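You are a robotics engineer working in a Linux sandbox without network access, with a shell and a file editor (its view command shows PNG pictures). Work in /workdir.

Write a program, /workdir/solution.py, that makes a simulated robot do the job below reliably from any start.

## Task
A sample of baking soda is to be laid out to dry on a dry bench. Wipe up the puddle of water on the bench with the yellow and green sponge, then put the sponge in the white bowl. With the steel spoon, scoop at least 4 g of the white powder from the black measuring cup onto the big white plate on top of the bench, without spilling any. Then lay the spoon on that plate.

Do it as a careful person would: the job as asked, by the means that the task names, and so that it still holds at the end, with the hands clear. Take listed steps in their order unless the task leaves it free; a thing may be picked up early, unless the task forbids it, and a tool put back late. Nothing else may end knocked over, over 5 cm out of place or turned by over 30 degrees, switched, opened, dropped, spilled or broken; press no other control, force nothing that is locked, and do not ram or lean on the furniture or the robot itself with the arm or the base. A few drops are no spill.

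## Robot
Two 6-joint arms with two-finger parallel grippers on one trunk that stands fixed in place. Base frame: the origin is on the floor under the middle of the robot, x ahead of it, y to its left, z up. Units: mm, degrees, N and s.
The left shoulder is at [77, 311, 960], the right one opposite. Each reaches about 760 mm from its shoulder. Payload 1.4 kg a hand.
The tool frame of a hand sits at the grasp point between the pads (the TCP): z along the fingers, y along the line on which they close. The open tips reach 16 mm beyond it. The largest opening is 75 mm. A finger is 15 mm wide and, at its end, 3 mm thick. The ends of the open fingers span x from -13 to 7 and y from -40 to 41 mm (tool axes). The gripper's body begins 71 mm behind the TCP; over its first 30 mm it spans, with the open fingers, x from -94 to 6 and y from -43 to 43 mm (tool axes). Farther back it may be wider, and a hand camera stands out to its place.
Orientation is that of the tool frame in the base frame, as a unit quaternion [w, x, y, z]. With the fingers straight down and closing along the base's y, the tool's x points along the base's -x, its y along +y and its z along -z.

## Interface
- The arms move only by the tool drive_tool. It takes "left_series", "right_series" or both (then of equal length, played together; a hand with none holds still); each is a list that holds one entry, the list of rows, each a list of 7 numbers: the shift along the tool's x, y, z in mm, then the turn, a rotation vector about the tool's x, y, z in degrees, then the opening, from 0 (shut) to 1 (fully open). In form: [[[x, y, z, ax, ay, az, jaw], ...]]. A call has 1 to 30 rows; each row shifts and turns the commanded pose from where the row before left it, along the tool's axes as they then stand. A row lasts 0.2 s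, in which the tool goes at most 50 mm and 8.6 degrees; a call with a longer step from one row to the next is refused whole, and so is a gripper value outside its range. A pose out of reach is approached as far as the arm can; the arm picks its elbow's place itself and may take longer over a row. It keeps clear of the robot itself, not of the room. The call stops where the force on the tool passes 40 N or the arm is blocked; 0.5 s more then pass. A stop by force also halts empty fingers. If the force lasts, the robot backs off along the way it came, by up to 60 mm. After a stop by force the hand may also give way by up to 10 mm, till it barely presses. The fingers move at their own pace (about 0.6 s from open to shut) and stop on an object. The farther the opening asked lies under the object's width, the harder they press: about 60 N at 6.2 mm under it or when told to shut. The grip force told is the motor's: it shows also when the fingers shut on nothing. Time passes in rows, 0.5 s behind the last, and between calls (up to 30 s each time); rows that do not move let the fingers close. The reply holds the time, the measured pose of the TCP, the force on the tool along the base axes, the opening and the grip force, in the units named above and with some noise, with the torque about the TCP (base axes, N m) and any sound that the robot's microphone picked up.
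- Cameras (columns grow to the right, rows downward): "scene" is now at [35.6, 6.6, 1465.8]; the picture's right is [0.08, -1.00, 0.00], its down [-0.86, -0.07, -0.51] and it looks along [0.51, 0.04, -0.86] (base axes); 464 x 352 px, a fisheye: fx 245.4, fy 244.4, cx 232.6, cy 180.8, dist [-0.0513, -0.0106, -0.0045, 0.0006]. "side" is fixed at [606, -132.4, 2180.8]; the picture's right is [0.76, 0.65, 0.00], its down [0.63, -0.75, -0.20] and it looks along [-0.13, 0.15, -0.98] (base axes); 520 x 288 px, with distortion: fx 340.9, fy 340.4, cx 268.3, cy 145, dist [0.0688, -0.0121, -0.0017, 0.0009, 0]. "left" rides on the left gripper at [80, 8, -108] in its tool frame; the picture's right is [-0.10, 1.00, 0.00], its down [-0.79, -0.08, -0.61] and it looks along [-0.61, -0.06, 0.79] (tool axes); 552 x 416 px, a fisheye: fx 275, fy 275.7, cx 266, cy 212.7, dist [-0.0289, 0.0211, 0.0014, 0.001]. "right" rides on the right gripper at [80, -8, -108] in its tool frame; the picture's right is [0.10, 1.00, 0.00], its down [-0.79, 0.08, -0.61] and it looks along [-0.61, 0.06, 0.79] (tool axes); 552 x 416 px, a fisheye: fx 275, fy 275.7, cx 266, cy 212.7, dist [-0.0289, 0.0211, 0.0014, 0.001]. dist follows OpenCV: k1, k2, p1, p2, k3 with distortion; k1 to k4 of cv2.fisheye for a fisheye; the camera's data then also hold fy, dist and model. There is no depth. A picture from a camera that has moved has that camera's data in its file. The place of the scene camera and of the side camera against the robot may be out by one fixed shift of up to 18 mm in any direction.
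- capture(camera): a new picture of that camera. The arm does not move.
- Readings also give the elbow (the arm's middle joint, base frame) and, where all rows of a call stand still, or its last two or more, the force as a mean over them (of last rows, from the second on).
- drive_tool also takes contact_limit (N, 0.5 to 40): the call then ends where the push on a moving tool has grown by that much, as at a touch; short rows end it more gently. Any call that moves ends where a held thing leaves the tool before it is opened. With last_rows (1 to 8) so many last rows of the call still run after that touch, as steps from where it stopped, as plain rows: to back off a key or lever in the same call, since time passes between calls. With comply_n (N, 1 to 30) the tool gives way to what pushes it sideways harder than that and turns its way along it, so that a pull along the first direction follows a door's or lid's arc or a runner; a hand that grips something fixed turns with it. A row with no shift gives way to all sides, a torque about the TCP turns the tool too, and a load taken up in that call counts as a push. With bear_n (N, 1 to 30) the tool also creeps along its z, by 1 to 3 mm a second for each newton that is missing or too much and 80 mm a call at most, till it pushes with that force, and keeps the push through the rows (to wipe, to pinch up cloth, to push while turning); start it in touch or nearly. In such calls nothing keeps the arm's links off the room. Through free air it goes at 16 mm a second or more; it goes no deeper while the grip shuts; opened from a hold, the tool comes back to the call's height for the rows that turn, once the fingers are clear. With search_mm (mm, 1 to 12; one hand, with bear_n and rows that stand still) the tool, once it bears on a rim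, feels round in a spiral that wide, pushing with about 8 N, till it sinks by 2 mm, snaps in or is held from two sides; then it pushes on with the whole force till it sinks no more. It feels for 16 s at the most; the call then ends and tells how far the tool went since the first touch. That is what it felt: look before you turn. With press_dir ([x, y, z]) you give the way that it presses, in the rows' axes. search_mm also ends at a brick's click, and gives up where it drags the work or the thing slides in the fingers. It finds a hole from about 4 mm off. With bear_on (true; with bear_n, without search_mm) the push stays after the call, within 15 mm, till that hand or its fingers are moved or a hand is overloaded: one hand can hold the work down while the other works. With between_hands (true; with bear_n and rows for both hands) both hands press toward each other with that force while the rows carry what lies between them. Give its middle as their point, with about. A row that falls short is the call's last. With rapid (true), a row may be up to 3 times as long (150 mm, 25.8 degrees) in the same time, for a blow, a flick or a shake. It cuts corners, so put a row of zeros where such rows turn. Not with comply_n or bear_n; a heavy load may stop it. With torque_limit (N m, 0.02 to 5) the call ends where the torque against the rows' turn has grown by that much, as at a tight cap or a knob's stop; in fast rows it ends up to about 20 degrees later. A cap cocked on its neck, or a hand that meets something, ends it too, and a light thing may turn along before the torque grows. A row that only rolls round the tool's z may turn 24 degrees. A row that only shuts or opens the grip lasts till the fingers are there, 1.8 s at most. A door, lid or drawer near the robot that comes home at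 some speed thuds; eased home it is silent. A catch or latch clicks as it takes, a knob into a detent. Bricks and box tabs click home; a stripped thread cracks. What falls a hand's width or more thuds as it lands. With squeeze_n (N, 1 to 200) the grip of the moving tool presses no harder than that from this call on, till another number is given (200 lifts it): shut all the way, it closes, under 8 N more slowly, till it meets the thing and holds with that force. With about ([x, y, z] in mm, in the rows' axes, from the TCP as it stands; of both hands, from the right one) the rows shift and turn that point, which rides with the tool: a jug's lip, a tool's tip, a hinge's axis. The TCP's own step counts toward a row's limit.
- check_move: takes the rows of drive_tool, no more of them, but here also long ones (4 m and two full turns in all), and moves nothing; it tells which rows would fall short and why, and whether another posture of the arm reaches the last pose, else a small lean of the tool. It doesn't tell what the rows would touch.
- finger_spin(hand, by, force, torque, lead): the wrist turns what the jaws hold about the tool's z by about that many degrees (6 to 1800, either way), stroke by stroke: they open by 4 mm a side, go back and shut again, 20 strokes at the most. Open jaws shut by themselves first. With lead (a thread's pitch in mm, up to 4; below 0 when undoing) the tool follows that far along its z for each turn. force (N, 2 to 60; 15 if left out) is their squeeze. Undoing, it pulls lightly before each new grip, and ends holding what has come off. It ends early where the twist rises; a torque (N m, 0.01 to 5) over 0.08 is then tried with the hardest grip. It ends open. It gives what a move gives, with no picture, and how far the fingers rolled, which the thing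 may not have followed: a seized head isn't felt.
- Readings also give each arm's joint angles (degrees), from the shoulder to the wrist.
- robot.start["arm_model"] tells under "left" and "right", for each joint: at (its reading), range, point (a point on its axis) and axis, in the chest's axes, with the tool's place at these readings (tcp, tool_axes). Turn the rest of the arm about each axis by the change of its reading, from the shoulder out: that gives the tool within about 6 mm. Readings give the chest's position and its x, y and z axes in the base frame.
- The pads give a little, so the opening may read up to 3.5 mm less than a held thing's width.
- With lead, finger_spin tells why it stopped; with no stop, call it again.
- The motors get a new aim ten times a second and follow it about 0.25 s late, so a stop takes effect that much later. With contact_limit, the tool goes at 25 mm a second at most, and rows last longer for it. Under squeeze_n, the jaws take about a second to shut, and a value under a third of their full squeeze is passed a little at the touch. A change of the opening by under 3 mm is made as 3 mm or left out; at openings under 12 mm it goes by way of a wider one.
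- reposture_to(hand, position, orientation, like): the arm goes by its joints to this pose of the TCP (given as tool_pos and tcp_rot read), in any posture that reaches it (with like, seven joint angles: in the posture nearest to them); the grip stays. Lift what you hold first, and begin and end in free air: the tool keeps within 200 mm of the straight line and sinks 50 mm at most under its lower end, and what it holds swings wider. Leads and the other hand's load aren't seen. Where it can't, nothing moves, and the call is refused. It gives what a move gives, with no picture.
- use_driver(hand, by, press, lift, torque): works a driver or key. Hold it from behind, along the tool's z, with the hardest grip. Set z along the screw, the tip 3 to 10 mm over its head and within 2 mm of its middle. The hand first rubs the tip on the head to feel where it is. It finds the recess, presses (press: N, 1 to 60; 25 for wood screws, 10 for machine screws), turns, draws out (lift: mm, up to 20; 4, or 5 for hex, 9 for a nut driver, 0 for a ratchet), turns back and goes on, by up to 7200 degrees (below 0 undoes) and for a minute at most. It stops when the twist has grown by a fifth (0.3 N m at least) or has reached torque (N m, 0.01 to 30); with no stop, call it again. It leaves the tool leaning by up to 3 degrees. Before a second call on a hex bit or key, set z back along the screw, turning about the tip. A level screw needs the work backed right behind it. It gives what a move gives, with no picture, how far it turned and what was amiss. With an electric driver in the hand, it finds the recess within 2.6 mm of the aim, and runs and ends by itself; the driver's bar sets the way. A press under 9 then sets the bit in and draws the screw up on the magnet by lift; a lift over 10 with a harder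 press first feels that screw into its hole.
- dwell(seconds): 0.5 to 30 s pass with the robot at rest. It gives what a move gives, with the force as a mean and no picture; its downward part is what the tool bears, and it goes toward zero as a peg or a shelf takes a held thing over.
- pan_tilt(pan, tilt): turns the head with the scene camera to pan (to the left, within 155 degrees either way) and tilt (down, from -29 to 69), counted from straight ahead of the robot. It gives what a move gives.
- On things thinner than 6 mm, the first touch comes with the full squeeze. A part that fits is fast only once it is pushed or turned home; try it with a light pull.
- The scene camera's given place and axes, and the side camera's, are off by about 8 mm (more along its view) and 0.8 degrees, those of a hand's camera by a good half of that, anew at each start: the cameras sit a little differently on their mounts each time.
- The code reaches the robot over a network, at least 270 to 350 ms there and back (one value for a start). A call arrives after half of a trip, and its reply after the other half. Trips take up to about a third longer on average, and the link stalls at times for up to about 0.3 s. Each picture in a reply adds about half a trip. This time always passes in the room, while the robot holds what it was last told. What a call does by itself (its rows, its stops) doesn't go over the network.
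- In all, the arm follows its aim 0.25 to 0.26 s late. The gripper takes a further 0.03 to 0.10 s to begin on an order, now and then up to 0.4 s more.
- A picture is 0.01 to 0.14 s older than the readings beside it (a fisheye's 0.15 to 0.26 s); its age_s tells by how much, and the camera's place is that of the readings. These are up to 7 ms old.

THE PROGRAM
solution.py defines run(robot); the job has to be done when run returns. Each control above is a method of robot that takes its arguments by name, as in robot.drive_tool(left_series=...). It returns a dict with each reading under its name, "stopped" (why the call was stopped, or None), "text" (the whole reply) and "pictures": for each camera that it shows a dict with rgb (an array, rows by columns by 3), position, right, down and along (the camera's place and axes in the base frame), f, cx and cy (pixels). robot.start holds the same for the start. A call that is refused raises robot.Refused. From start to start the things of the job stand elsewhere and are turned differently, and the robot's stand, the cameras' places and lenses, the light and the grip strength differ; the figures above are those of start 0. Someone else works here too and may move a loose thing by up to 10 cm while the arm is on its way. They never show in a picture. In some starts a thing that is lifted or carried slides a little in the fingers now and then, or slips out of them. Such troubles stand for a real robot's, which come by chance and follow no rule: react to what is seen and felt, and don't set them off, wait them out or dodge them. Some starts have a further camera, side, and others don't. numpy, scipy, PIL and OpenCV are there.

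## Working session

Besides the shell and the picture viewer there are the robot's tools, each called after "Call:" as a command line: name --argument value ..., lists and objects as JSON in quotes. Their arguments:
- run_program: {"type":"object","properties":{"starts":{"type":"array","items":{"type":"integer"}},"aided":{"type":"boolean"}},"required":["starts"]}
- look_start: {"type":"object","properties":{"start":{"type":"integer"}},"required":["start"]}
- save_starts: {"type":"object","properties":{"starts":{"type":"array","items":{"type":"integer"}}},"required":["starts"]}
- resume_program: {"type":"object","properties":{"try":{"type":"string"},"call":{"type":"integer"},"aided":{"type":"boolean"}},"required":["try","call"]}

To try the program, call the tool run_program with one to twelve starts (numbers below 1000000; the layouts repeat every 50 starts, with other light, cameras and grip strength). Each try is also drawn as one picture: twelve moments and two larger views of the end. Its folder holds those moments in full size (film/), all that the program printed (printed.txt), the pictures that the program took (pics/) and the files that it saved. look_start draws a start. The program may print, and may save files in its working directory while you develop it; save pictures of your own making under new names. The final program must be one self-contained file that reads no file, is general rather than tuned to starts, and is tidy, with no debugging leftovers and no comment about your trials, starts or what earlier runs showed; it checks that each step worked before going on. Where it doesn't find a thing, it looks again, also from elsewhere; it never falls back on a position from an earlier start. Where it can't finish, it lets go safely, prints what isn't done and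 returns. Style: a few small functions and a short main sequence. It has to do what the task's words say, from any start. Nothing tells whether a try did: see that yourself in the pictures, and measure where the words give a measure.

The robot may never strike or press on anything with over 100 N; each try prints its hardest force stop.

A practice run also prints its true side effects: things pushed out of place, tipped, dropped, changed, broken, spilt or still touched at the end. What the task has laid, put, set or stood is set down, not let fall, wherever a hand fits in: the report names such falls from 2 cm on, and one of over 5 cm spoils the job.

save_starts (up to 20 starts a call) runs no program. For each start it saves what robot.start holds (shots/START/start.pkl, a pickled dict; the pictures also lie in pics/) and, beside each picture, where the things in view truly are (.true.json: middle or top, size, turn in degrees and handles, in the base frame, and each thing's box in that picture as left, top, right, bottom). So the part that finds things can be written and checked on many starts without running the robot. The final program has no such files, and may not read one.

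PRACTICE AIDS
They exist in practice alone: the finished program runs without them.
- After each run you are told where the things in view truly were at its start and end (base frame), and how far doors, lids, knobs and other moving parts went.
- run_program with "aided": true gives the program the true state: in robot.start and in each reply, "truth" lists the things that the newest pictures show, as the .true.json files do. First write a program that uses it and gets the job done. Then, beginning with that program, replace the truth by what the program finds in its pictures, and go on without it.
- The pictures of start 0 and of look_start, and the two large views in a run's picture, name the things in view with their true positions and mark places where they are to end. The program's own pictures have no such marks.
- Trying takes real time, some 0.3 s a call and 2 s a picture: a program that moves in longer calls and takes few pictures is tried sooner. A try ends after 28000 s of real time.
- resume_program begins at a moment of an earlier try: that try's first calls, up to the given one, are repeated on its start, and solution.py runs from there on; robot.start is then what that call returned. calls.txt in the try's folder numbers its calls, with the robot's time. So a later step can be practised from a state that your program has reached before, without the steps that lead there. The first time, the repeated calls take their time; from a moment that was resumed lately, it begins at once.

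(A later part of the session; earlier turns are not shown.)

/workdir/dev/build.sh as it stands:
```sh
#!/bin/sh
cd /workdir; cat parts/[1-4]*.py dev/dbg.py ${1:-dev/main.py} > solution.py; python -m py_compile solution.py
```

View /workdir/out/a.png

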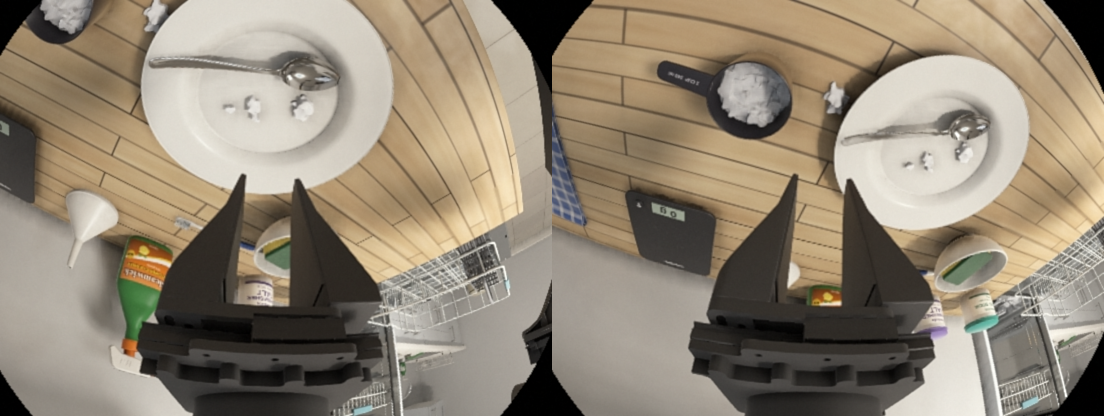

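Call:
run_program --starts '[1001,1014,1022,1037,1043,1058,1066,1079,1085,1090,1103,1119]'

```text
start 1001: the program ran to its end; ended at 362 s after 138 calls; force stops 0; side effects: none; picture: runs/053_start1001/film.png
truly, at the start (base frame, mm): sponge middle [437.0, 258.0, 816.0]; used cereal bowl middle [620.0, 230.0, 834.0], turned -90.0 degrees; spoon middle [297.0, -143.0, 809.0], turned 93.0 degrees; measuring cup middle [429.0, -215.0, 828.0], turned -141.0 degrees; dinner plate middle [470.0, 30.0, 812.0], turned -90.0 degrees; left bench drawer middle [441.0, 232.0, 674.0], slid to 0.0 (shut 0.0, open 420.0)
truly, at the end (base frame, mm): sponge middle [625.0, 227.0, 842.0]; used cereal bowl middle [620.0, 230.0, 834.0], turned -90.0 degrees; spoon middle [449.0, -14.0, 822.0], turned 121.0 degrees; measuring cup middle [429.0, -215.0, 828.0], turned -141.0 degrees; dinner plate middle [470.0, 30.0, 812.0], turned -90.0 degrees; used mug middle [350.0, -618.0, 847.0], turned -90.0 degrees; right bench drawer middle [440.0, -413.0, 674.0], slid to 0.0 (shut 0.0, open 420.0); left bench drawer middle [441.0, 232.0, 674.0], slid to 0.0 (shut 0.0, open 420.0)
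truly, parts that move: left bench drawer slides from 0 (shut) to 420 (open) mm: 0 at the start, 0 to 0 on the way, 0 at the end; right bench drawer slides from 0 (shut) to 420 (open) mm: 0 at the start, 0 to 0 on the way, 0 at the end; spray bottle trigger turns from 0 (shut) to 20 (open) degrees: -0 at the start, -0 to -0 on the way, -0 at the end; kitchen scale tare button slides from 0 (shut) to 2 (open) mm: -0 at the start, -0 to -0 on the way, -0 at the end
Trying again, as the spoon slipped out of the fingers.
About 8 g of powder are on the plate.
The job is done.

start 1014: the program ran to its end; ended at 965 s after 371 calls; force stops 0; side effects: none; picture: runs/053_start1014/film.png
truly, at the start (base frame, mm): sponge middle [491.0, 254.0, 816.0]; used cereal bowl middle [670.0, 130.0, 834.0], turned -90.0 degrees; spoon middle [330.0, -150.0, 809.0], turned -90.0 degrees; measuring cup middle [500.0, -333.0, 828.0], turned -148.0 degrees; dinner plate middle [520.0, -70.0, 812.0], turned -90.0 degrees; cutlery basket middle [446.0, 746.0, 833.0], turned 0.0 degrees; left bench drawer middle [490.0, 132.0, 674.0], slid to 0.0 (shut 0.0, open 420.0)
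truly, at the end (base frame, mm): sponge middle [676.0, 127.0, 841.0]; used cereal bowl middle [670.0, 130.0, 834.0], turned -90.0 degrees; spoon middle [350.0, -93.0, 809.0], turned -64.0 degrees; measuring cup middle [500.0, -333.0, 828.0], turned -148.0 degrees; dinner plate middle [518.0, -66.0, 812.0], turned -86.0 degrees; used mug middle [400.0, -718.0, 847.0], turned -90.0 degrees; right bench drawer middle [490.0, -513.0, 674.0], slid to 0.0 (shut 0.0, open 420.0); cutlery basket middle [446.0, 746.0, 833.0], turned 0.0 degrees
truly, parts that move: left bench drawer slides from 0 (shut) to 420 (open) mm: 0 at the start, 0 to 0 on the way, 0 at the end; right bench drawer slides from 0 (shut) to 420 (open) mm: 0 at the start, 0 to 0 on the way, 0 at the end; spray bottle trigger turns from 0 (shut) to 20 (open) degrees: -0 at the start, -0 to -0 on the way, -0 at the end; kitchen scale tare button slides from 0 (shut) to 2 (open) mm: -0 at the start, -0 to -0 on the way, -0 at the end
Trying again, as the spoon lay where it could not be grasped.
Trying again, as the spoon did not sit right in the fingers.
Trying again, as the spoon did not sit right in the fingers.
Trying again, as the spoon twisted in the fingers.
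Trying again, as the spoon lay where it could not be grasped.
Trying again, as the spoon twisted in the fingers.
Trying again, as the spoon lay where it could not be grasped.
Trying again, as the spoon slipped out of the fingers.
Trying again, as the spoon lay where it could not be grasped.
Trying again, as the spoon twisted in the fingers.
Trying again, as the spoon lay where it could not be grasped.
Trying again, as the spoon did not sit right in the fingers.
Stopping, as the work with the spoon has not come out right.
Not done: spoon powder onto the plate
Not done: lay the spoon on the plate

start 1022: the program ran to its end; ended at 324 s after 126 calls; force stops 0; side effects: none; picture: runs/053_start1022/film.png
truly, at the start (base frame, mm): sponge middle [491.0, 258.0, 816.0]; used cereal bowl middle [635.0, 277.0, 834.0], turned 90.0 degrees; spoon middle [321.0, -80.0, 809.0], turned -73.0 degrees; measuring cup middle [516.0, -292.0, 828.0], turned -86.0 degrees; dinner plate middle [520.0, -20.0, 812.0], turned -90.0 degrees; cutlery basket middle [446.0, 796.0, 833.0], turned 0.0 degrees
truly, at the end (base frame, mm): sponge middle [640.0, 276.0, 841.0]; used cereal bowl middle [635.0, 277.0, 834.0], turned 90.0 degrees; spoon middle [487.0, -58.0, 822.0], turned 106.0 degrees; measuring cup middle [516.0, -292.0, 828.0], turned -86.0 degrees; dinner plate middle [520.0, -20.0, 812.0], turned -90.0 degrees; used mug middle [400.0, -668.0, 847.0], turned -90.0 degrees; right bench drawer middle [490.0, -463.0, 674.0], slid to 0.0 (shut 0.0, open 420.0)
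truly, parts that move: right bench drawer slides from 0 (shut) to 420 (open) mm: 0 at the start, 0 to 0 on the way, 0 at the end; left bench drawer slides from 0 (shut) to 420 (open) mm: 0 at the start, 0 to 0 on the way, 0 at the end; spray bottle trigger turns from 0 (shut) to 20 (open) degrees: -0 at the start, -0 to -0 on the way, -0 at the end; kitchen scale tare button slides from 0 (shut) to 2 (open) mm: -0 at the start, -0 to -0 on the way, -0 at the end
About 11 g of powder are on the plate.
The job is done.

start 1037: the program ran to its end; ended at 309 s after 121 calls; force stops 0; side effects: none; picture: runs/053_start1037/film.png
truly, at the start (base frame, mm): sponge middle [504.0, 240.0, 816.0]; used cereal bowl middle [663.0, 214.0, 834.0], turned 7.0 degrees; spoon middle [330.0, -189.0, 809.0], turned 100.0 degrees; measuring cup middle [496.0, -260.0, 828.0], turned -141.0 degrees; dinner plate middle [520.0, -20.0, 812.0], turned -90.0 degrees; cutlery basket middle [446.0, 796.0, 833.0], turned 0.0 degrees
truly, at the end (base frame, mm): sponge middle [668.0, 212.0, 841.0]; used cereal bowl middle [663.0, 214.0, 834.0], turned 7.0 degrees; spoon middle [484.0, -57.0, 823.0], turned 97.0 degrees; measuring cup middle [496.0, -260.0, 828.0], turned -141.0 degrees; dinner plate middle [520.0, -20.0, 812.0], turned -90.0 degrees; used mug middle [400.0, -668.0, 847.0], turned -90.0 degrees; right bench drawer middle [490.0, -463.0, 674.0], slid to 0.0 (shut 0.0, open 420.0)
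truly, parts that move: right bench drawer slides from 0 (shut) to 420 (open) mm: 0 at the start, 0 to 0 on the way, 0 at the end; left bench drawer slides from 0 (shut) to 420 (open) mm: 0 at the start, 0 to 0 on the way, 0 at the end; kitchen scale tare button slides from 0 (shut) to 2 (open) mm: -0 at the start, -0 to -0 on the way, -0 at the end
About 15 g of powder are on the plate.
The job is done.

start 1043: the program ran to its end; ended at 385 s after 149 calls; force stops 0; side effects: none; picture: runs/053_start1043/film.png
truly, at the start (base frame, mm): sponge middle [459.0, 315.0, 816.0]; used cereal bowl middle [639.0, 243.0, 834.0], turned 161.0 degrees; spoon middle [350.0, -152.0, 809.0], turned 86.0 degrees; measuring cup middle [509.0, -261.0, 828.0], turned -53.0 degrees; dinner plate middle [527.0, -4.0, 812.0], turned 89.0 degrees; cutlery basket middle [446.0, 796.0, 833.0], turned 0.0 degrees
truly, at the end (base frame, mm): sponge middle [643.0, 242.0, 841.0]; used cereal bowl middle [639.0, 243.0, 834.0], turned 161.0 degrees; spoon middle [497.0, -44.0, 822.0], turned 108.0 degrees; measuring cup middle [509.0, -261.0, 828.0], turned -53.0 degrees; dinner plate middle [527.0, -4.0, 812.0], turned 89.0 degrees; used mug middle [400.0, -668.0, 847.0], turned -90.0 degrees; right bench drawer middle [490.0, -463.0, 674.0], slid to 0.0 (shut 0.0, open 420.0)
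truly, parts that move: right bench drawer slides from 0 (shut) to 420 (open) mm: 0 at the start, 0 to 0 on the way, 0 at the end; left bench drawer slides from 0 (shut) to 420 (open) mm: 0 at the start, 0 to 0 on the way, 0 at the end; kitchen scale tare button slides from 0 (shut) to 2 (open) mm: -0 at the start, -0 to -0 on the way, -0 at the end
Trying again, as the spoon slipped out of the fingers.
About 14 g of powder are on the plate.
The job is done.

start 1058: the program ran to its end; ended at 328 s after 129 calls; force stops 0; side effects: none; picture: runs/053_start1058/film.png
truly, at the start (base frame, mm): sponge middle [453.0, 206.0, 816.0]; used cereal bowl middle [620.0, 180.0, 834.0], turned -90.0 degrees; spoon middle [252.0, -177.0, 809.0], turned 93.0 degrees; measuring cup middle [468.0, -281.0, 828.0], turned -97.0 degrees; dinner plate middle [470.0, -20.0, 812.0], turned -90.0 degrees; cutlery basket middle [396.0, 796.0, 833.0], turned 0.0 degrees
truly, at the end (base frame, mm): sponge middle [624.0, 178.0, 841.0]; used cereal bowl middle [620.0, 180.0, 834.0], turned -90.0 degrees; spoon middle [450.0, -63.0, 822.0], turned 123.0 degrees; measuring cup middle [468.0, -281.0, 828.0], turned -97.0 degrees; dinner plate middle [470.0, -20.0, 812.0], turned -90.0 degrees; used mug middle [350.0, -668.0, 847.0], turned -90.0 degrees; right bench drawer middle [440.0, -463.0, 674.0], slid to 0.0 (shut 0.0, open 420.0); cutlery basket middle [396.0, 796.0, 833.0], turned 0.0 degrees; left bench drawer middle [440.0, 182.0, 674.0], slid to 0.0 (shut 0.0, open 420.0)
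truly, parts that move: right bench drawer slides from 0 (shut) to 420 (open) mm: 0 at the start, 0 to 0 on the way, 0 at the end; left bench drawer slides from 0 (shut) to 420 (open) mm: 0 at the start, 0 to 0 on the way, 0 at the end; spray bottle trigger turns from 0 (shut) to 20 (open) degrees: -0 at the start, -0 to -0 on the way, -0 at the end; kitchen scale tare button slides from 0 (shut) to 2 (open) mm: -0 at the start, -0 to -0 on the way, -0 at the end
About 11 g of powder are on the plate.
The job is done.

start 1066: the program ran to its end; ended at 337 s after 127 calls; force stops 0; side effects: none; picture: runs/053_start1066/film.png
truly, at the start (base frame, mm): sponge middle [518.0, 200.0, 816.0]; used cereal bowl middle [670.0, 130.0, 834.0], turned -90.0 degrees; spoon middle [320.0, -75.0, 809.0], turned -101.0 degrees; measuring cup middle [515.0, -302.0, 828.0], turned 70.0 degrees; dinner plate middle [520.0, -70.0, 812.0], turned -90.0 degrees; cutlery basket middle [446.0, 746.0, 833.0], turned 0.0 degrees
truly, at the end (base frame, mm): sponge middle [680.0, 59.0, 842.0]; used cereal bowl middle [673.0, 63.0, 834.0], turned -90.0 degrees; spoon middle [492.0, -112.0, 822.0], turned 114.0 degrees; measuring cup middle [515.0, -302.0, 828.0], turned 70.0 degrees; dinner plate middle [520.0, -70.0, 812.0], turned -90.0 degrees; used mug middle [400.0, -718.0, 847.0], turned -90.0 degrees; right bench drawer middle [490.0, -513.0, 674.0], slid to 0.0 (shut 0.0, open 420.0); cutlery basket middle [446.0, 746.0, 833.0], turned 0.0 degrees
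truly, parts that move: right bench drawer slides from 0 (shut) to 420 (open) mm: 0 at the start, 0 to 0 on the way, 0 at the end; left bench drawer slides from 0 (shut) to 420 (open) mm: 0 at the start, 0 to 0 on the way, 0 at the end; spray bottle trigger turns from 0 (shut) to 20 (open) degrees: -0 at the start, -0 to -0 on the way, -0 at the end; kitchen scale tare button slides from 0 (shut) to 2 (open) mm: -0 at the start, -0 to -0 on the way, -0 at the end
About 12 g of powder are on the plate.
The job is done.

start 1079: the program ran to its end; ended at 324 s after 125 calls; force stops 0; side effects: none; picture: runs/053_start1079/film.png
truly, at the start (base frame, mm): sponge middle [551.0, 292.0, 816.0]; used cereal bowl middle [720.0, 230.0, 834.0], turned -90.0 degrees; spoon middle [378.0, -81.0, 809.0], turned -75.0 degrees; measuring cup middle [523.0, -241.0, 828.0], turned -97.0 degrees; dinner plate middle [570.0, 30.0, 812.0], turned -90.0 degrees
truly, at the end (base frame, mm): sponge middle [730.0, 228.0, 843.0]; used cereal bowl middle [720.0, 230.0, 834.0], turned -90.0 degrees; spoon middle [530.0, -1.0, 822.0], turned 93.0 degrees; measuring cup middle [523.0, -241.0, 828.0], turned -97.0 degrees; dinner plate middle [570.0, 30.0, 812.0], turned -90.0 degrees; used mug middle [450.0, -618.0, 847.0], turned -90.0 degrees; right bench drawer middle [540.0, -413.0, 674.0], slid to 0.0 (shut 0.0, open 420.0)
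truly, parts that move: right bench drawer slides from 0 (shut) to 420 (open) mm: 0 at the start, 0 to 0 on the way, 0 at the end; left bench drawer slides from 0 (shut) to 420 (open) mm: 0 at the start, 0 to 0 on the way, 0 at the end; spray bottle trigger turns from 0 (shut) to 20 (open) degrees: -0 at the start, -0 to -0 on the way, -0 at the end; kitchen scale tare button slides from 0 (shut) to 2 (open) mm: -0 at the start, -0 to -0 on the way, -0 at the end
About 10 g of powder are on the plate.
The job is done.

start 1085: the program ran to its end; ended at 308 s after 112 calls; force stops 0; side effects: spilled 8 ml or g; spilled 8 ml, and the words allow no drop; something was spilt; picture: runs/053_start1085/film.png
truly, at the start (base frame, mm): sponge middle [567.0, 415.0, 816.0]; used cereal bowl middle [686.0, 261.0, 834.0], turned 6.0 degrees; spoon middle [384.0, 35.0, 809.0], turned -93.0 degrees; measuring cup middle [549.0, -222.0, 828.0], turned -12.0 degrees; dinner plate middle [570.0, 30.0, 812.0], turned -90.0 degrees
truly, at the end (base frame, mm): sponge middle [692.0, 260.0, 841.0]; used cereal bowl middle [686.0, 261.0, 834.0], turned 6.0 degrees; spoon middle [370.0, 90.0, 809.0], turned -93.0 degrees; measuring cup middle [549.0, -222.0, 828.0], turned -12.0 degrees; dinner plate middle [570.0, 30.0, 812.0], turned -90.0 degrees; used mug middle [450.0, -618.0, 847.0], turned -90.0 degrees; right bench drawer middle [540.0, -413.0, 674.0], slid to 0.0 (shut 0.0, open 420.0)
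truly, parts that move: right bench drawer slides from 0 (shut) to 420 (open) mm: 0 at the start, 0 to 0 on the way, 0 at the end; left bench drawer slides from 0 (shut) to 420 (open) mm: 0 at the start, 0 to 0 on the way, 0 at the end; spray bottle trigger turns from 0 (shut) to 20 (open) degrees: -0 at the start, -0 to -0 on the way, -0 at the end; detergent flap release slides from 0 (shut) to 3 (open) mm: -0 at the start, -0 to -0 on the way, -0 at the end; kitchen scale tare button slides from 0 (shut) to 2 (open) mm: -0 at the start, -0 to -0 on the way, -0 at the end
Stopping, as the right arm has no way to take the spoon to the plate.
Not done: spoon powder onto the plate
Not done: lay the spoon on the plate

start 1090: the program ran to its end; ended at 404 s after 161 calls; force stops 0; side effects: none; picture: runs/053_start1090/film.png
truly, at the start (base frame, mm): sponge middle [544.0, 298.0, 816.0]; used cereal bowl middle [720.0, 180.0, 834.0], turned -90.0 degrees; spoon middle [394.0, -109.0, 809.0], turned -93.0 degrees; measuring cup middle [564.0, -244.0, 828.0], turned 32.0 degrees; dinner plate middle [570.0, -20.0, 812.0], turned -90.0 degrees
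truly, at the end (base frame, mm): sponge middle [729.0, 177.0, 843.0]; used cereal bowl middle [720.0, 180.0, 834.0], turned -90.0 degrees; spoon middle [542.0, -55.0, 823.0], turned 101.0 degrees; measuring cup middle [564.0, -244.0, 828.0], turned 32.0 degrees; dinner plate middle [570.0, -20.0, 812.0], turned -90.0 degrees; used mug middle [450.0, -668.0, 847.0], turned -90.0 degrees; right bench drawer middle [540.0, -463.0, 674.0], slid to 0.0 (shut 0.0, open 420.0)
truly, parts that move: right bench drawer slides from 0 (shut) to 420 (open) mm: 0 at the start, 0 to 0 on the way, 0 at the end; left bench drawer slides from 0 (shut) to 420 (open) mm: 0 at the start, 0 to 0 on the way, 0 at the end; spray bottle trigger turns from 0 (shut) to 20 (open) degrees: -0 at the start, -0 to -0 on the way, -0 at the end; kitchen scale tare button slides from 0 (shut) to 2 (open) mm: -0 at the start, -0 to -0 on the way, -0 at the end
About 13 g of powder are on the plate.
The job is done.

start 1103: the program ran to its end; ended at 311 s after 119 calls; force stops 0; side effects: none; picture: runs/053_start1103/film.png
truly, at the start (base frame, mm): sponge middle [489.0, 198.0, 816.0]; used cereal bowl middle [670.0, 180.0, 834.0], turned -90.0 degrees; spoon middle [309.0, -199.0, 809.0], turned 94.0 degrees; measuring cup middle [448.0, -260.0, 828.0], turned -167.0 degrees; dinner plate middle [520.0, -20.0, 812.0], turned -90.0 degrees; cutlery basket middle [446.0, 796.0, 833.0], turned 0.0 degrees
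truly, at the end (base frame, mm): sponge middle [675.0, 179.0, 841.0]; used cereal bowl middle [670.0, 180.0, 834.0], turned -90.0 degrees; spoon middle [490.0, -61.0, 822.0], turned 112.0 degrees; measuring cup middle [448.0, -260.0, 828.0], turned -167.0 degrees; dinner plate middle [520.0, -20.0, 812.0], turned -90.0 degrees; used mug middle [400.0, -668.0, 847.0], turned -90.0 degrees; right bench drawer middle [490.0, -463.0, 674.0], slid to 0.0 (shut 0.0, open 420.0)
truly, parts that move: right bench drawer slides from 0 (shut) to 420 (open) mm: 0 at the start, 0 to 0 on the way, 0 at the end; left bench drawer slides from 0 (shut) to 420 (open) mm: 0 at the start, 0 to 0 on the way, 0 at the end; spray bottle trigger turns from 0 (shut) to 20 (open) degrees: -0 at the start, -0 to -0 on the way, -0 at the end; kitchen scale tare button slides from 0 (shut) to 2 (open) mm: -0 at the start, -0 to -0 on the way, -0 at the end
About 12 g of powder are on the plate.
The job is done.

start 1119: the program ran to its end; ended at 416 s after 156 calls; force stops 0; side effects: none; picture: runs/053_start1119/film.png
truly, at the start (base frame, mm): sponge middle [474.0, 129.0, 816.0]; used cereal bowl middle [620.0, 130.0, 834.0], turned -90.0 degrees; spoon middle [280.0, -150.0, 809.0], turned -90.0 degrees; measuring cup middle [318.0, -340.0, 828.0], turned -117.0 degrees; dinner plate middle [470.0, -70.0, 812.0], turned -90.0 degrees; cutlery basket middle [396.0, 746.0, 833.0], turned 0.0 degrees; left bench drawer middle [440.0, 132.0, 674.0], slid to 0.0 (shut 0.0, open 420.0)
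truly, at the end (base frame, mm): sponge middle [621.0, 128.0, 840.0]; used cereal bowl middle [620.0, 130.0, 834.0], turned -90.0 degrees; spoon middle [443.0, -113.0, 822.0], turned 115.0 degrees; measuring cup middle [318.0, -340.0, 828.0], turned -117.0 degrees; dinner plate middle [470.0, -70.0, 812.0], turned -90.0 degrees; used mug middle [350.0, -718.0, 847.0], turned -90.0 degrees; right bench drawer middle [440.0, -513.0, 674.0], slid to 0.0 (shut 0.0, open 420.0); cutlery basket middle [396.0, 746.0, 833.0], turned 0.0 degrees
truly, parts that move: left bench drawer slides from 0 (shut) to 420 (open) mm: 0 at the start, 0 to 0 on the way, 0 at the end; right bench drawer slides from 0 (shut) to 420 (open) mm: 0 at the start, 0 to 0 on the way, 0 at the end; spray bottle trigger turns from 0 (shut) to 20 (open) degrees: -0 at the start, -0 to -0 on the way, -0 at the end; kitchen scale tare button slides from 0 (shut) to 2 (open) mm: -0 at the start, -0 to -0 on the way, -0 at the end
Trying again, as the spoon did not sit right in the fingers.
About 12 g of powder are on the plate.
The job is done.
```

```bash
cd /workdir && cat dev/lib.py && cat dev/dbg.py && cat dev/main.py && cat dev/dry.py && cat dev/ed.py && ls dev runs/053_start1085 && tail -30 runs/053_start1085/calls.txt | cut -c1-200
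```

```text
import sys,pickle,json,glob,os; sys.path.insert(0,'/workdir/dev')
for f in sorted(glob.glob('/workdir/parts/[0-4]*.py')): exec(compile(open(f).read(),f,'exec'))
from gtv import truth
np.set_printoptions(precision=1,suppress=True,linewidth=170)
def start(i): return pickle.load(open(f'/workdir/shots/{i}/start.pkl','rb'))
def tile(ims,n,path='/workdir/out/a.png'):
    H=max(i.shape[0] for i in ims);W=max(i.shape[1] for i in ims); rows=(len(ims)+n-1)//n
    M=np.zeros((rows*H,n*W,3),np.uint8)
    for k,im in enumerate(ims):
        if im.ndim==2: im=np.dstack([im]*3)
        M[k//n*H:k//n*H+im.shape[0],k%n*W:k%n*W+im.shape[1]]=np.clip(im,0,255)
    cv2.imwrite(path,M[...,::-1])
def label(im,s):
    im=np.ascontiguousarray(np.clip(im,0,255).astype(np.uint8)); cv2.putText(im,str(s),(4,14),0,0.5,(255,0,0),1); return im
def up(im): return np.ascontiguousarray(im.swapaxes(0,1)[::-1,::-1])   # plan: x up, y left
class Fake:
    def __init__(s,i): s.start=start(i)
def layout(i):
    T=truth(i); o={}
    t=T.get('spoon'); o['spoon']=None if t is None else shift(*t['centre'][:2],800)@turn(z=t['yaw'])@shift(63)
    t=T.get('measuring cup'); o['cup']=None if t is None else shift(*t['centre'][:2],800)@turn(z=t['yaw'])@shift(-29.5)
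    for k,n in (('plate','dinner plate'),('bowl','used cereal bowl'),('sponge','sponge')):
        t=T.get(n); o[k]=None if t is None else shift(*t['centre'][:2],800)@turn(z=t.get('yaw',0) or 0)
    return o
def replay(run,quiet=True):
    """Re-runs a try's own program on its record; gives its namespace (LOG holds the views)."""
    import io,contextlib
    ns={}; exec(compile(open(f'/workdir/runs/{run}/solution.py').read(),f'/workdir/runs/{run}/solution.py','exec'),ns)
    with contextlib.redirect_stdout(io.StringIO() if quiet else sys.stdout):
        try: ns['run'](ns['Rec'](None,run,10**6))
        except Exception as e: print('replay ended:',repr(e),file=sys.stderr)
    return ns
def views(run):
    f=f'/workdir/out/views_{run}.pkl'
    if not os.path.exists(f):
        p=f'/workdir/runs/{run}/log.pkl'
        L=pickle.load(open(p,'rb')) if os.path.exists(p) else replay(run)['LOG']
        pickle.dump(L,open(f,'wb'))
    return Views(pickle.load(open(f,'rb')))
class Views:
    def __init__(s,L): s.L=L
    def __len__(s): return len(s.L)
    def __getitem__(s,k):
        d=s.L[k]
        v=View(dict(rgb=d['rgb'],position=d['pose'][:3,3],right=d['pose'][:3,0],down=d['pose'][:3,1],along=d['pose'][:3,2],f=d['focus'][0],fy=d['focus'][1],cx=d['centre'][0],cy=d['centre'][1],dist=[0,0,0,0]))
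        v.radii=d['radii']; v.tool=d['tool']; v.gap=d['gap']; v.side=d['side']; v.t=d['t']; v.seen=d['seen']
        if v.tool is not None: v.hide_fingers(v.tool,v.gap)
        v.held=d.get('held')
        if d.get('load') and d['hide']: v.hide(apply(v.tool@v.held,BULKS[d['load']]))
        return v
def draw(v,pts,sc=2,im=None,col=(255,0,0)):
    if im is None: im=cv2.resize(v.rgb.astype(np.uint8),None,fx=sc,fy=sc,interpolation=cv2.INTER_CUBIC)
    for p in v.pixels(pts).reshape(-1,2): cv2.circle(im,tuple(((p+.5)*sc-.5).round().astype(int).tolist()),1,col,-1)
    return im


# ---- development only
import pickle as _pk, time as _tm
np.set_printoptions(precision=1, suppress=True, linewidth=170)
LOG=[]
_look=Arm.look; _SEEN=[None]; _pfs=pose_from_seams
def pose_from_seams(v):
    _SEEN[0]=_pfs(v); return _SEEN[0]
def _look2(self,**k):
    t=_tm.process_time(); v=_look(self,**k); v.seen=_SEEN[0]
    LOG.append(dict(side=self.side,rgb=v.rgb.astype(np.uint8),pose=v.pose,tool=self.pose(),seen=v.seen,t=self.reply['time_s'],focus=v.focus,centre=v.centre,radii=v.radii,gap=self.read('finger_gap'),held=self.held,load=self.load,errors=self.errors.copy(),hide=k.get('hide_load',True)))
    if VLOOK or v.seen is None:
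        if v.seen is None: print('  look',len(LOG)-1,self.side,'no seams')
        else:
            g=v.pose[:3,3]-v.seen[:3,3]; print('  look',len(LOG)-1,self.side,'res',np.array([(g[0]+self.errors[7]+PLANK/2)%PLANK-PLANK/2,g[2]]),step_between(v.pose,v.seen)[3:],'err',self.errors,self.tips is not None,round(_tm.process_time()-t,1))
    return v
Arm.look=_look2
VERB=True; VLOOK=False
def dump(): _pk.dump(LOG,open('log.pkl','wb'))
def show(a,msg=''):
    p=a.pose(); print(msg,'t',a.reply['time_s'],'pos',p[:3,3],'lag',a.read_pose()[:3,3]-a.aim[:3,3],step_between(a.aim,a.read_pose())[3:],'F',a.read('force'),'gap',a.read('finger_gap'),a.read('gripper_force'),a.reply['stopped'])
def tru(robot,name):
    for t in (robot.start.get('truth') or []):
        if name in t['name']: return t
def go(a,p,msg='',**k):
    a.follow([p],**k); print(msg,'miss',a.pose()[:3,3]-p[:3,3],step_between(p,a.pose())[3:],a.reply['stopped'] or '')
def ph(p): return np.r_[p[:3,3],heading_of(p[:3,0])] if p is not None else None
import os as _os, json as _js
class Rec:
    """Logs calls; replays the first calls of an earlier try when /workdir/resume.json exists."""
    def __init__(s,robot,old=None,n=0):
        s.robot=robot; s.Refused=getattr(robot,'Refused',Exception); s.old=[]; s.n=0; s.off={}
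        if old is None and _os.path.exists('/workdir/resume.json'):
            old,n=_js.load(open('/workdir/resume.json'))
        if old:
            s.old=_pk.load(open(f'/workdir/runs/{old}/calls.pkl','rb'))[:n+1]
        s.log=[s.old[0] if s.old else ('start',{},s.pack(robot.start))]; s.start=s.unpack(s.log[0][2])
    def pack(s,r):
        r=dict(r); r['pictures']={c:{**p,'rgb':cv2.imencode('.png',p['rgb'])[1]} for c,p in r.get('pictures',{}).items()}; return r
    def unpack(s,r):
        r=dict(r); r['pictures']={c:{**p,'rgb':cv2.imdecode(p['rgb'],1)} for c,p in r['pictures'].items()}; return r
    def __getattr__(s,name):
        def call(**k):
            s.n+=1
            if s.n<len(s.old):
                assert s.old[s.n][0]==name,(s.n,name,s.old[s.n][0]); s.track(k,*s.old[s.n][1:]); s.log.append(s.old[s.n]); return s.unpack(s.old[s.n][2])
            if s.robot is None: raise EOFError(f'end of record at call {s.n}')
            for key in list(s.off):
                if key in k:
                    row=k[key][0][0]; row[:6]=map(float,step_between(np.eye(4),s.off.pop(key)@shift(*row[:3])@turn(*row[3:6])))
            r=getattr(s.robot,name)(**k); s.log.append((name,k,s.pack(r))); return r
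        return call
    def track(s,new,old,r):
        for key in [key for key in new if key.endswith('_series')]:
            A=np.eye(4); B=np.eye(4)
            for row in old[key][0]: A=A@shift(*row[:3])@turn(*row[3:6])
            for row in new[key][0]: B=B@shift(*row[:3])@turn(*row[3:6])
            s.off[key]=np.eye(4) if r['stopped'] else np.linalg.inv(A)@s.off.get(key,np.eye(4))@B
    def save(s): _pk.dump(s.log,open('calls.pkl','wb'))
def recorded(f):
    def run(robot):
        global ROB
        ROB=robot if isinstance(robot,Rec) else Rec(robot)
        try: f(ROB)
        finally:
            if ROB.robot is not None: ROB.save(); dump()
    return run
run=recorded(run)
import builtins as _b, sys as _sys
_LOGF=[]
def print(*a):
    if ROB.robot is None: return _b.print(*a)
    with open('log.txt','a') as f: _b.print(*a,file=f)
    if str(a[0])[:1].isupper() or 'again' in str(a[0]): _b.print(*a)
_follow=Arm.follow
def _f(s,poses,speed=34.0):
    import traceback
    try: return _follow(s,poses,speed)
    finally:
        if VERB:
            p=s.pose(); print(f"[{ROB.n}] {s.reply['time_s']:.0f}s",'/'.join(f.name for f in traceback.extract_stack()[:-1] if f.name in dir(Job) and f.name!='use')[-40:],s.side[0],p[:3,3].round(),'miss',(p[:3,3]-poses[-1][:3,3]).round(),'F',s.read('force').round(),'gap',s.read('finger_gap'),s.reply['stopped'] or '')
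Arm.follow=_f
_fit=fit_outline; _search=search; _L={}
def fit_outline(*a,**k):
    r=_fit(*a,**k); _L['fit']=r; _L['best']=max(_L.get('best',0),r[1]); return r
def search(*a,**k):
    r=_search(*a,**k); _L['search']=r; return r
_find=find
def find(view,thing,near,*a):
    r=_find(view,thing,near,*a); print('   find' if _sys._getframe(2).f_code.co_name!='look' else '      also',thing,'view',len(LOG)-1,ph(_L['fit'][0]),round(float(_L['search'][0]),2),round(float(_L['fit'][1]),2),'OK' if r is not None else 'NONE'); return r
_sih=spoon_in_hand
def spoon_in_hand(*a):
    _L['best']=0; r=_sih(*a); print('   inhand view',len(LOG)-1,round(float(_L['best']),2),step_between(a[2]@SPOON_TIP,r[0]@SPOON_TIP),'along',round(np.linalg.inv(r[0])[0,3])); return r
_dry=Job.is_dry; _lfw=Job.look_for_water
def _lw(s,arm,*a):
    _L['water']=v=_lfw(s,arm,*a); print('   water view','hand' if v is arm.view else 'HEAD'); return v
Job.look_for_water=_lw
def _d(s,arm):
    r=_dry(s,arm); points,wet=wetness(_L['water'],s.places['puddle'],130); wet=wet[np.all((points>=s.puddle.min(0)-10)&(points<=s.puddle.max(0)+10),-1)]
    print('   dry?',r,round(np.isnan(wet).mean(),2),np.nanpercentile(wet,[50,90,98,100])*100); return r
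Job.is_dry=_d
_sib=sponge_in_bowl
def sponge_in_bowl(view,bowl):
    print('   green view',len(LOG)-1,round(float((view.sample(grid(bowl[:2,3],48,BOWL_RIM-10,2.0),view.tones["green"]+view.tones["yellow"])>0.4).mean()),2)); return _sib(view,bowl)
_drive=Arm.drive
def _dr(s,aims,**k):
    try: return _drive(s,aims,**k)
    finally:
        if s.reply['stopped']: print('   STOP',ROB.n,s.reply['stopped'][:70],s.pose()[:3,3].round())
Arm.drive=_dr
import sys,io,contextlib,numpy as np
ns={}; exec(compile(open('/workdir/solution.py').read(),'solution.py','exec'),ns)
R=ns['Rec'](None,sys.argv[1],int(sys.argv[2])); buf=io.StringIO()
with contextlib.redirect_stdout(buf):
    try: ns['run'](R)
    except Exception as e: print('replay ended:',repr(e))
print('\n'.join(buf.getvalue().splitlines()[-int(sys.argv[3]):])); print({k:ns['step_between'](np.eye(4),v) for k,v in R.off.items()})
def sub(f,a,b):
    s=open(f).read(); assert s.count(a)==1,(f,a,s.count(a)); open(f,'w').write(s.replace(a,b))
C,F,A,J=['/workdir/parts/'+n for n in ('10_core.py','20_find.py','30_arm.py','40_job.py')]
dev:
base.py
blk.py
build.sh
burn.py
cal.py
cam.py
carve.py
clear.py
crumbs.py
cupv.py
dbg.py
dry.py
e.py
e1.py
e2.py
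e3.py
e4.py
e5.py
ed.py
edit35.py
ends.py
errs.py
force.py
gtv.py
heaps.py
inh.py
jt.py
jumps.py
kin.py
lag.py
lib.py
loc.py
lsheet.py
main.py
mont.py
moved.py
parts_027
parts_032
parts_034
parts_038
parts_044
parts_052
path.py
plan0.py
reg.py
res.py
seam.py
sheet.py
short.sh
sim.py
simmove.py
slide.py
study.py
study2.py
study3.py
study4.py
study5.py
study6.py
summ.py
t1.py
t10.py
t11.py
t12.py
t13.py
t14.py
t15.py
t16.py
t17.py
t18.py
t19.py
t2.py
t20.py
t21.py
t22.py
t3.py
t30.py
t31.py
t32.py
t33.py
t34.py
t35.py
t36.py
t4.py
t40.py
t41.py
t42.py
t43.py
t44.py
t45.py
t46.py
t5.py
t6.py
t7.py
t8.py
t9.py
tfind.py
vs.py
x1.py
x2.py
x3.py
x4.py
x5.py

runs/053_start1085:
calls.txt
film
film.png
pics
printed.txt
solution.py
83 194.8 s drive_tool
84 196.2 s drive_tool
85 196.6 s capture
86 202.8 s drive_tool
87 204.2 s drive_tool
88 204.6 s capture
89 212.9 s drive_tool
90 219.2 s drive_tool
91 225.5 s drive_tool
92 232.0 s drive_tool
93 238.3 s drive_tool
94 244.6 s drive_tool
95 250.8 s drive_tool
96 257.1 s drive_tool
97 263.4 s drive_tool
98 264.9 s drive_tool
99 268.0 s drive_tool
100 269.5 s drive_tool
101 275.2 s drive_tool
102 280.9 s drive_tool
103 286.5 s drive_tool
104 288.0 s drive_tool
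105 291.3 s drive_tool
106 292.7 s drive_tool
107 294.4 s drive_tool
108 295.8 s drive_tool
109 298.9 s drive_tool
110 300.4 s drive_tool
111 306.3 s drive_tool
112 307.7 s drive_tool
```

View /workdir/runs/053_start1085/film.png

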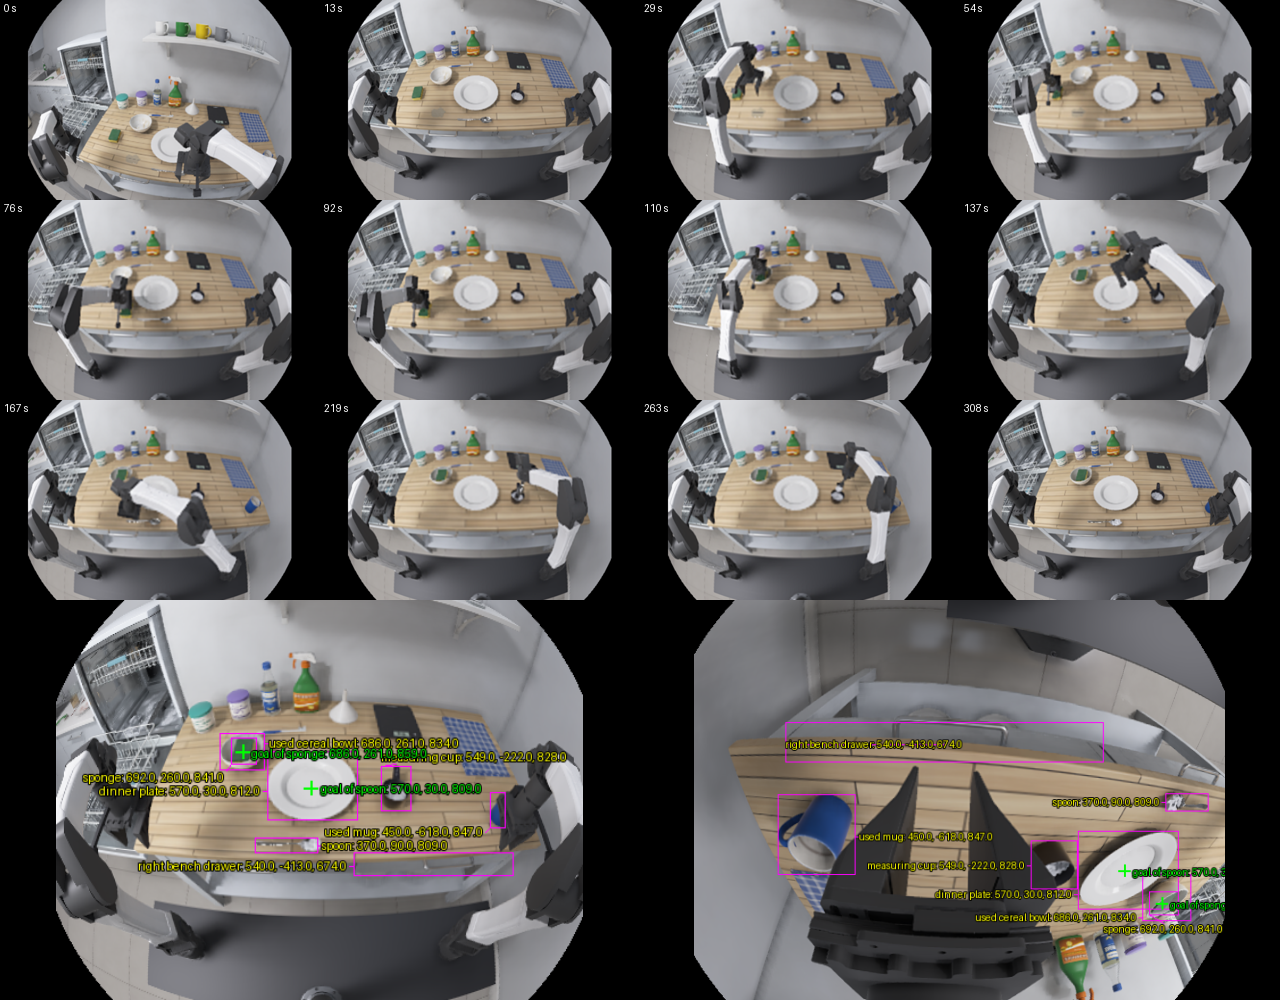

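View /workdir/runs/053_start1014/film.png

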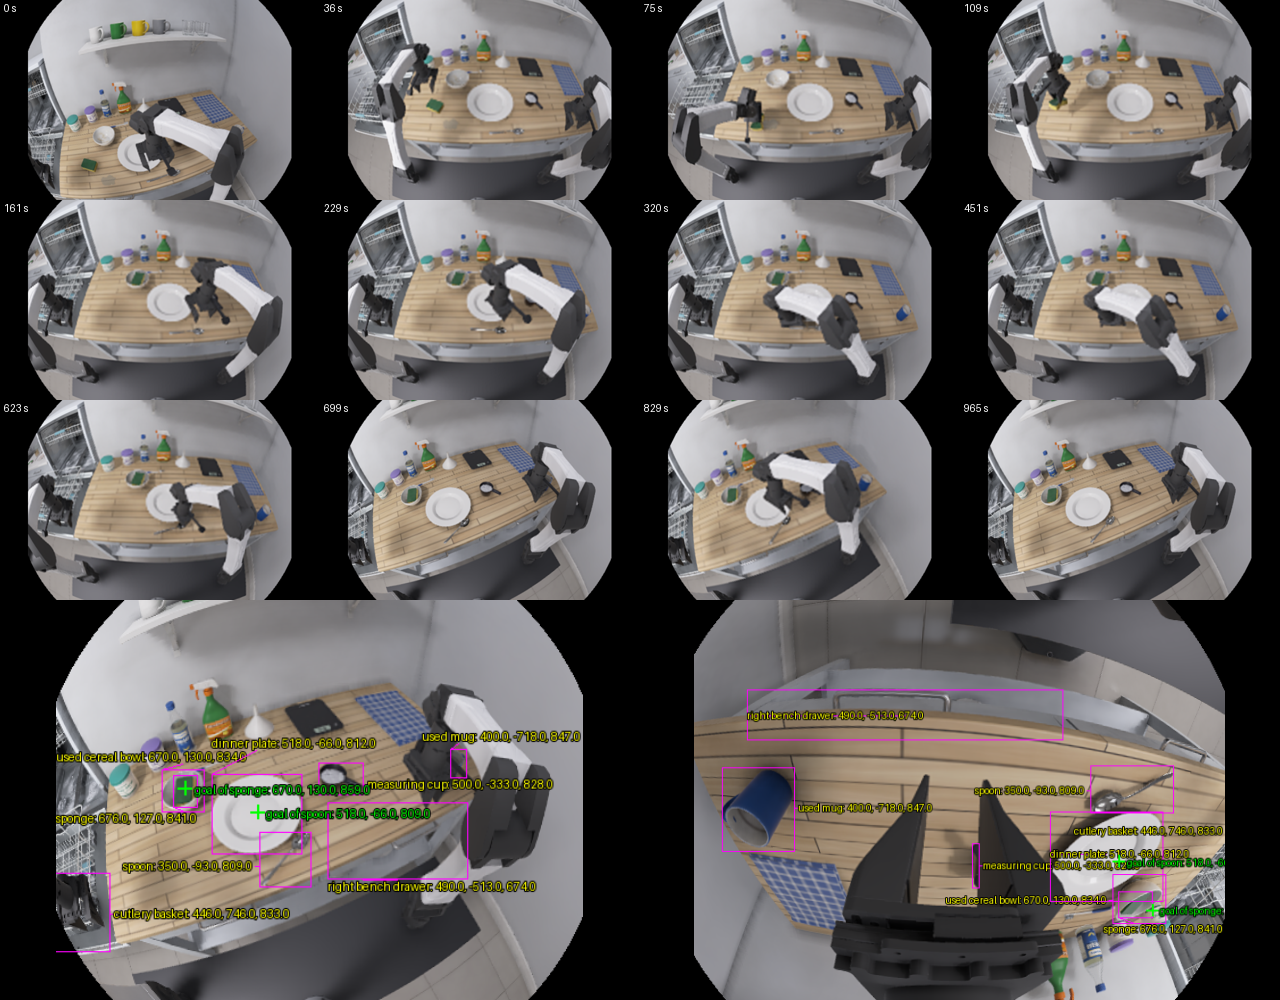

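```bash
cd /workdir && sh dev/build.sh && cat dev/short.sh && cat dev/sim.py
```

```text
#!/bin/sh
# usage: short.sh run from-pattern
sed -n "/$2/,/${3:-ZZZ}/p" /workdir/runs/$1/log.txt | grep -v 'also.*NONE' | sed 's/spoon_powder_onto_the_plate/scoop/; s/put_the_sponge_in_the_bowl/bowl/; s/lay_the_spoon_on_the_plate/lay/; s/wipe_up_the_puddle/wipe/; s/  */ /g' | cut -c1-130
exec(open('/workdir/dev/lib.py').read())
import time,io,contextlib,traceback
Job.look_for_water=lambda s,*a: s.look_at(*a)
class Sim:
    class Refused(Exception): pass
    def __init__(s,i,o):
        s.start=start(i); s.o=o; s.k={n:Arm(Fake(i),n) for n in ('left','right')}; s.aim={n:a.read_pose() for n,a in s.k.items()}
        s.r=dict(s.start); s.t=0; s.calls=0; s.worst={}; s.job=None; s.others=[(n,np.array(t['centre'][:2])*[1,1-2*MIRROR],min(t['size'][:2])/2+8,t['foot_top_z'][1]) for n,t in truth(i).items() if 'size' in t and n not in('sponge','used cereal bowl','spoon','measuring cup','dinner plate') and t['foot_top_z'][1]>830]; s.short=0; s.phase=''
    def pan_tilt(s,**k): return s.r
    def drive_tool(s,**k):
        side='left' if 'left_series' in k else 'right'; rows=k[side+'_series'][0]; a=s.k[side]; assert 1<=len(rows)<=30; s.calls+=1
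        arm=s.job.arms[side=='right']
        for r in rows:
            assert np.linalg.norm(r[:3])<=50 and np.linalg.norm(r[3:6])<=8.6,r
            s.aim[side]=p=s.aim[side]@shift(*r[:3])@turn(*r[3:6]); s.t+=.2
        s.t+=1
        s.r=dict(s.r); s.r['stopped']=None; s.r['time_s']=s.t
        s.r[side+'_finger_gap']=rows[-1][6]*75 or (47 if (side=='left')!=bool(MIRROR) else 8)
        return s.r
NAMES=dict(pick_up='pick_up',wipe_up_the_puddle='wipe',put_the_sponge_in_the_bowl='put_in_bowl',sight_spoon='sight_spoon',spoon_powder_onto_the_plate='spoon_powder',lay_the_spoon_on_the_plate='lay_spoon',park='park',locate='locate',approach='approach',look_at='look_at',is_put_away='check',put_back='set_down',draw_clear='draw')
def follow_hook(sim):
    old=Arm.drive
    def drive(arm,aims,**k):
        old(arm,aims,**k)
        sim.r[arm.side+'_tool_pos']=arm.aim[:3,3]; sim.r[arm.side+'_tcp_rot']=np.roll(Rotation.from_matrix(arm.aim[:3,:3]).as_quat(),1)
        j=arm.solve0(arm.aim)
        if j is None: raise RuntimeError('sim: end pose unreachable')
        sim.r[arm.side+'_joint angles']=np.insert(j,2,0)
        ph=[f.name for f in traceback.extract_stack() if f.name in NAMES]; ph=[NAMES[p] for p in ph]
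        inner=ph[-1] if ph[-1] in('approach','look_at') else ''; ph=[p for p in ph if p not in('approach','look_at')][-1]
        J=Job.__new__(Job); J.places=sim.o
        def note(k,c):
            if c<sim.worst.get(k,99): sim.worst[k]=c
        for p in aims:
            p=arm.correction(arm.solve0(p),arm.errors)@p if arm.errors.any() else p
            pts=apply(p,arm.bulk()); c=J.clearance(pts,None if inner else {'put_in_bowl':'bowl','lay_spoon':'plate'}.get(ph)); note(ph+inner[:1],min(c,pts[:,2].min()-800+10))
            if ph=='put_in_bowl':
                b=sim.o['bowl']; r=np.linalg.norm(pts[:,:2]-b[:2,3],axis=1); W=np.array([[74,867],[71,850],[63,832],[50,816]]); W=np.vstack([np.linspace(u,v,8) for u,v in zip(W,W[1:])])
                note('bowlwall',np.linalg.norm(np.c_[r,pts[:,2]][:,None]-W,axis=-1).min())
            if arm.load:
                ld=apply(p@arm.held,BULKS[arm.load])
                if inner or ph in('pick_up','sight_spoon','locate'): note('held '+ph+inner[:1],min(J.clearance(ld),ld[:,2].min()-800+16))
                pts=np.vstack([pts,ld])
            for nm,cx,rad,top in sim.others:
                note(nm,np.hypot(np.maximum(np.linalg.norm(pts[:,:2]-cx,axis=1)-rad,0),np.maximum(pts[:,2]-top,0)).min()-15)
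            if arm.load=='spoon':
                note('handle '+ph+inner[:1],J.clearance(apply(p@arm.held,THINGS['spoon'][0][THINGS['spoon'][0][:,0]<-110]),'plate' if ph=='lay_spoon' and not inner else None)-5)
                if ph=='lay_spoon' and not inner: note('layroll',20-abs(np.degrees(np.arcsin((p@arm.held)[2,1]))))
                if ph=='spoon_powder' and not inner and (p@arm.held)[2,0]>-.4: note('tiproll',20-abs(np.degrees(np.arcsin((p@arm.held)[2,1]))))
            if arm.load=='spoon' and ph=='spoon_powder' and inner:
                sp=p@arm.held; note('roll',25-abs(np.degrees(np.arcsin(sp[2,1]))))
    return old,drive
Arm.FRICTION=np.zeros(6)
WERR=float(os.environ.get('WERR',0)); MIRROR=int(os.environ.get('MIRROR',0))
def solve0(a,p):
    e=a.errors; a.errors=0*e; a.LEAST_BEND=0; j=a.solve(p,-0.5); a.errors=e; del a.LEAST_BEND; return j
Arm.solve0=solve0
_init=Arm.__init__
def init(a,*k): _init(a,*k); a.errors[3]=WERR
Arm.__init__=init
class V0:
    pose=np.eye(4)
    tones={'green':0}
    wood=clear=1
    def sample(s,*a): return np.ones(1)
def trial(i,o,pud):
    global find,find_puddle,spoon_in_hand,powder_grams,spoon_on_plate,sponge_in_bowl
    powder_grams=lambda *a: 9; spoon_on_plate=sponge_in_bowl=lambda *a: True
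    sim=Sim(i,o); old,Arm.drive=follow_hook(sim)
    Arm.look=lambda s,**k: V0()
    find=lambda v,t,n,r=0: o[t]; find_puddle=lambda *a: pud; spoon_in_hand=lambda v,t,h: (h,1.)
    def survey(job,things,pan=0):
        sim.job=job
        for a in job.arms:
            if not a.load: job.park(a)
        job.places.update(o); job.places['puddle']=shift(*pud.mean(0))
    Job.survey=survey; Job.is_dry=lambda s,v: True
    t=time.time(); buf=io.StringIO()
    try:
        with contextlib.redirect_stdout(buf): run(sim)
        res='ok'
    except Exception as e: res=repr(e)+' '+str([f.name for f in traceback.extract_tb(e.__traceback__)][2:])
    Arm.drive=old
    msg=[l for l in buf.getvalue().splitlines() if 'not' in l.lower() or 'again' in l or 'Stop' in l]
    return res,msg,{k:round(v) for k,v in sim.worst.items() if v<10},round(sim.t),round(time.time()-t,1)
fp=find_puddle
def puddle(i,o):
    p=fp(View(start(i)['pictures']['scene']),shift(400),450)
    c=p.mean(0) if p is not None and len(p)>500 else np.array([o['plate'][0,3]-140,o['plate'][1,3]+215,800])
    return c+block((-33,33),(-43,43),(0,0))
if __name__=='__main__':
    for i in eval(sys.argv[1]):
        o=layout(i); pud=puddle(i,o)
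        if MIRROR: M=np.diag([1,-1,1,1.]); o={k:M@v@M for k,v in o.items()}; pud=pud*[1,-1,1]
        print(i,pud.mean(0)[:2].round(),*trial(i,o,pud),flush=True)
```

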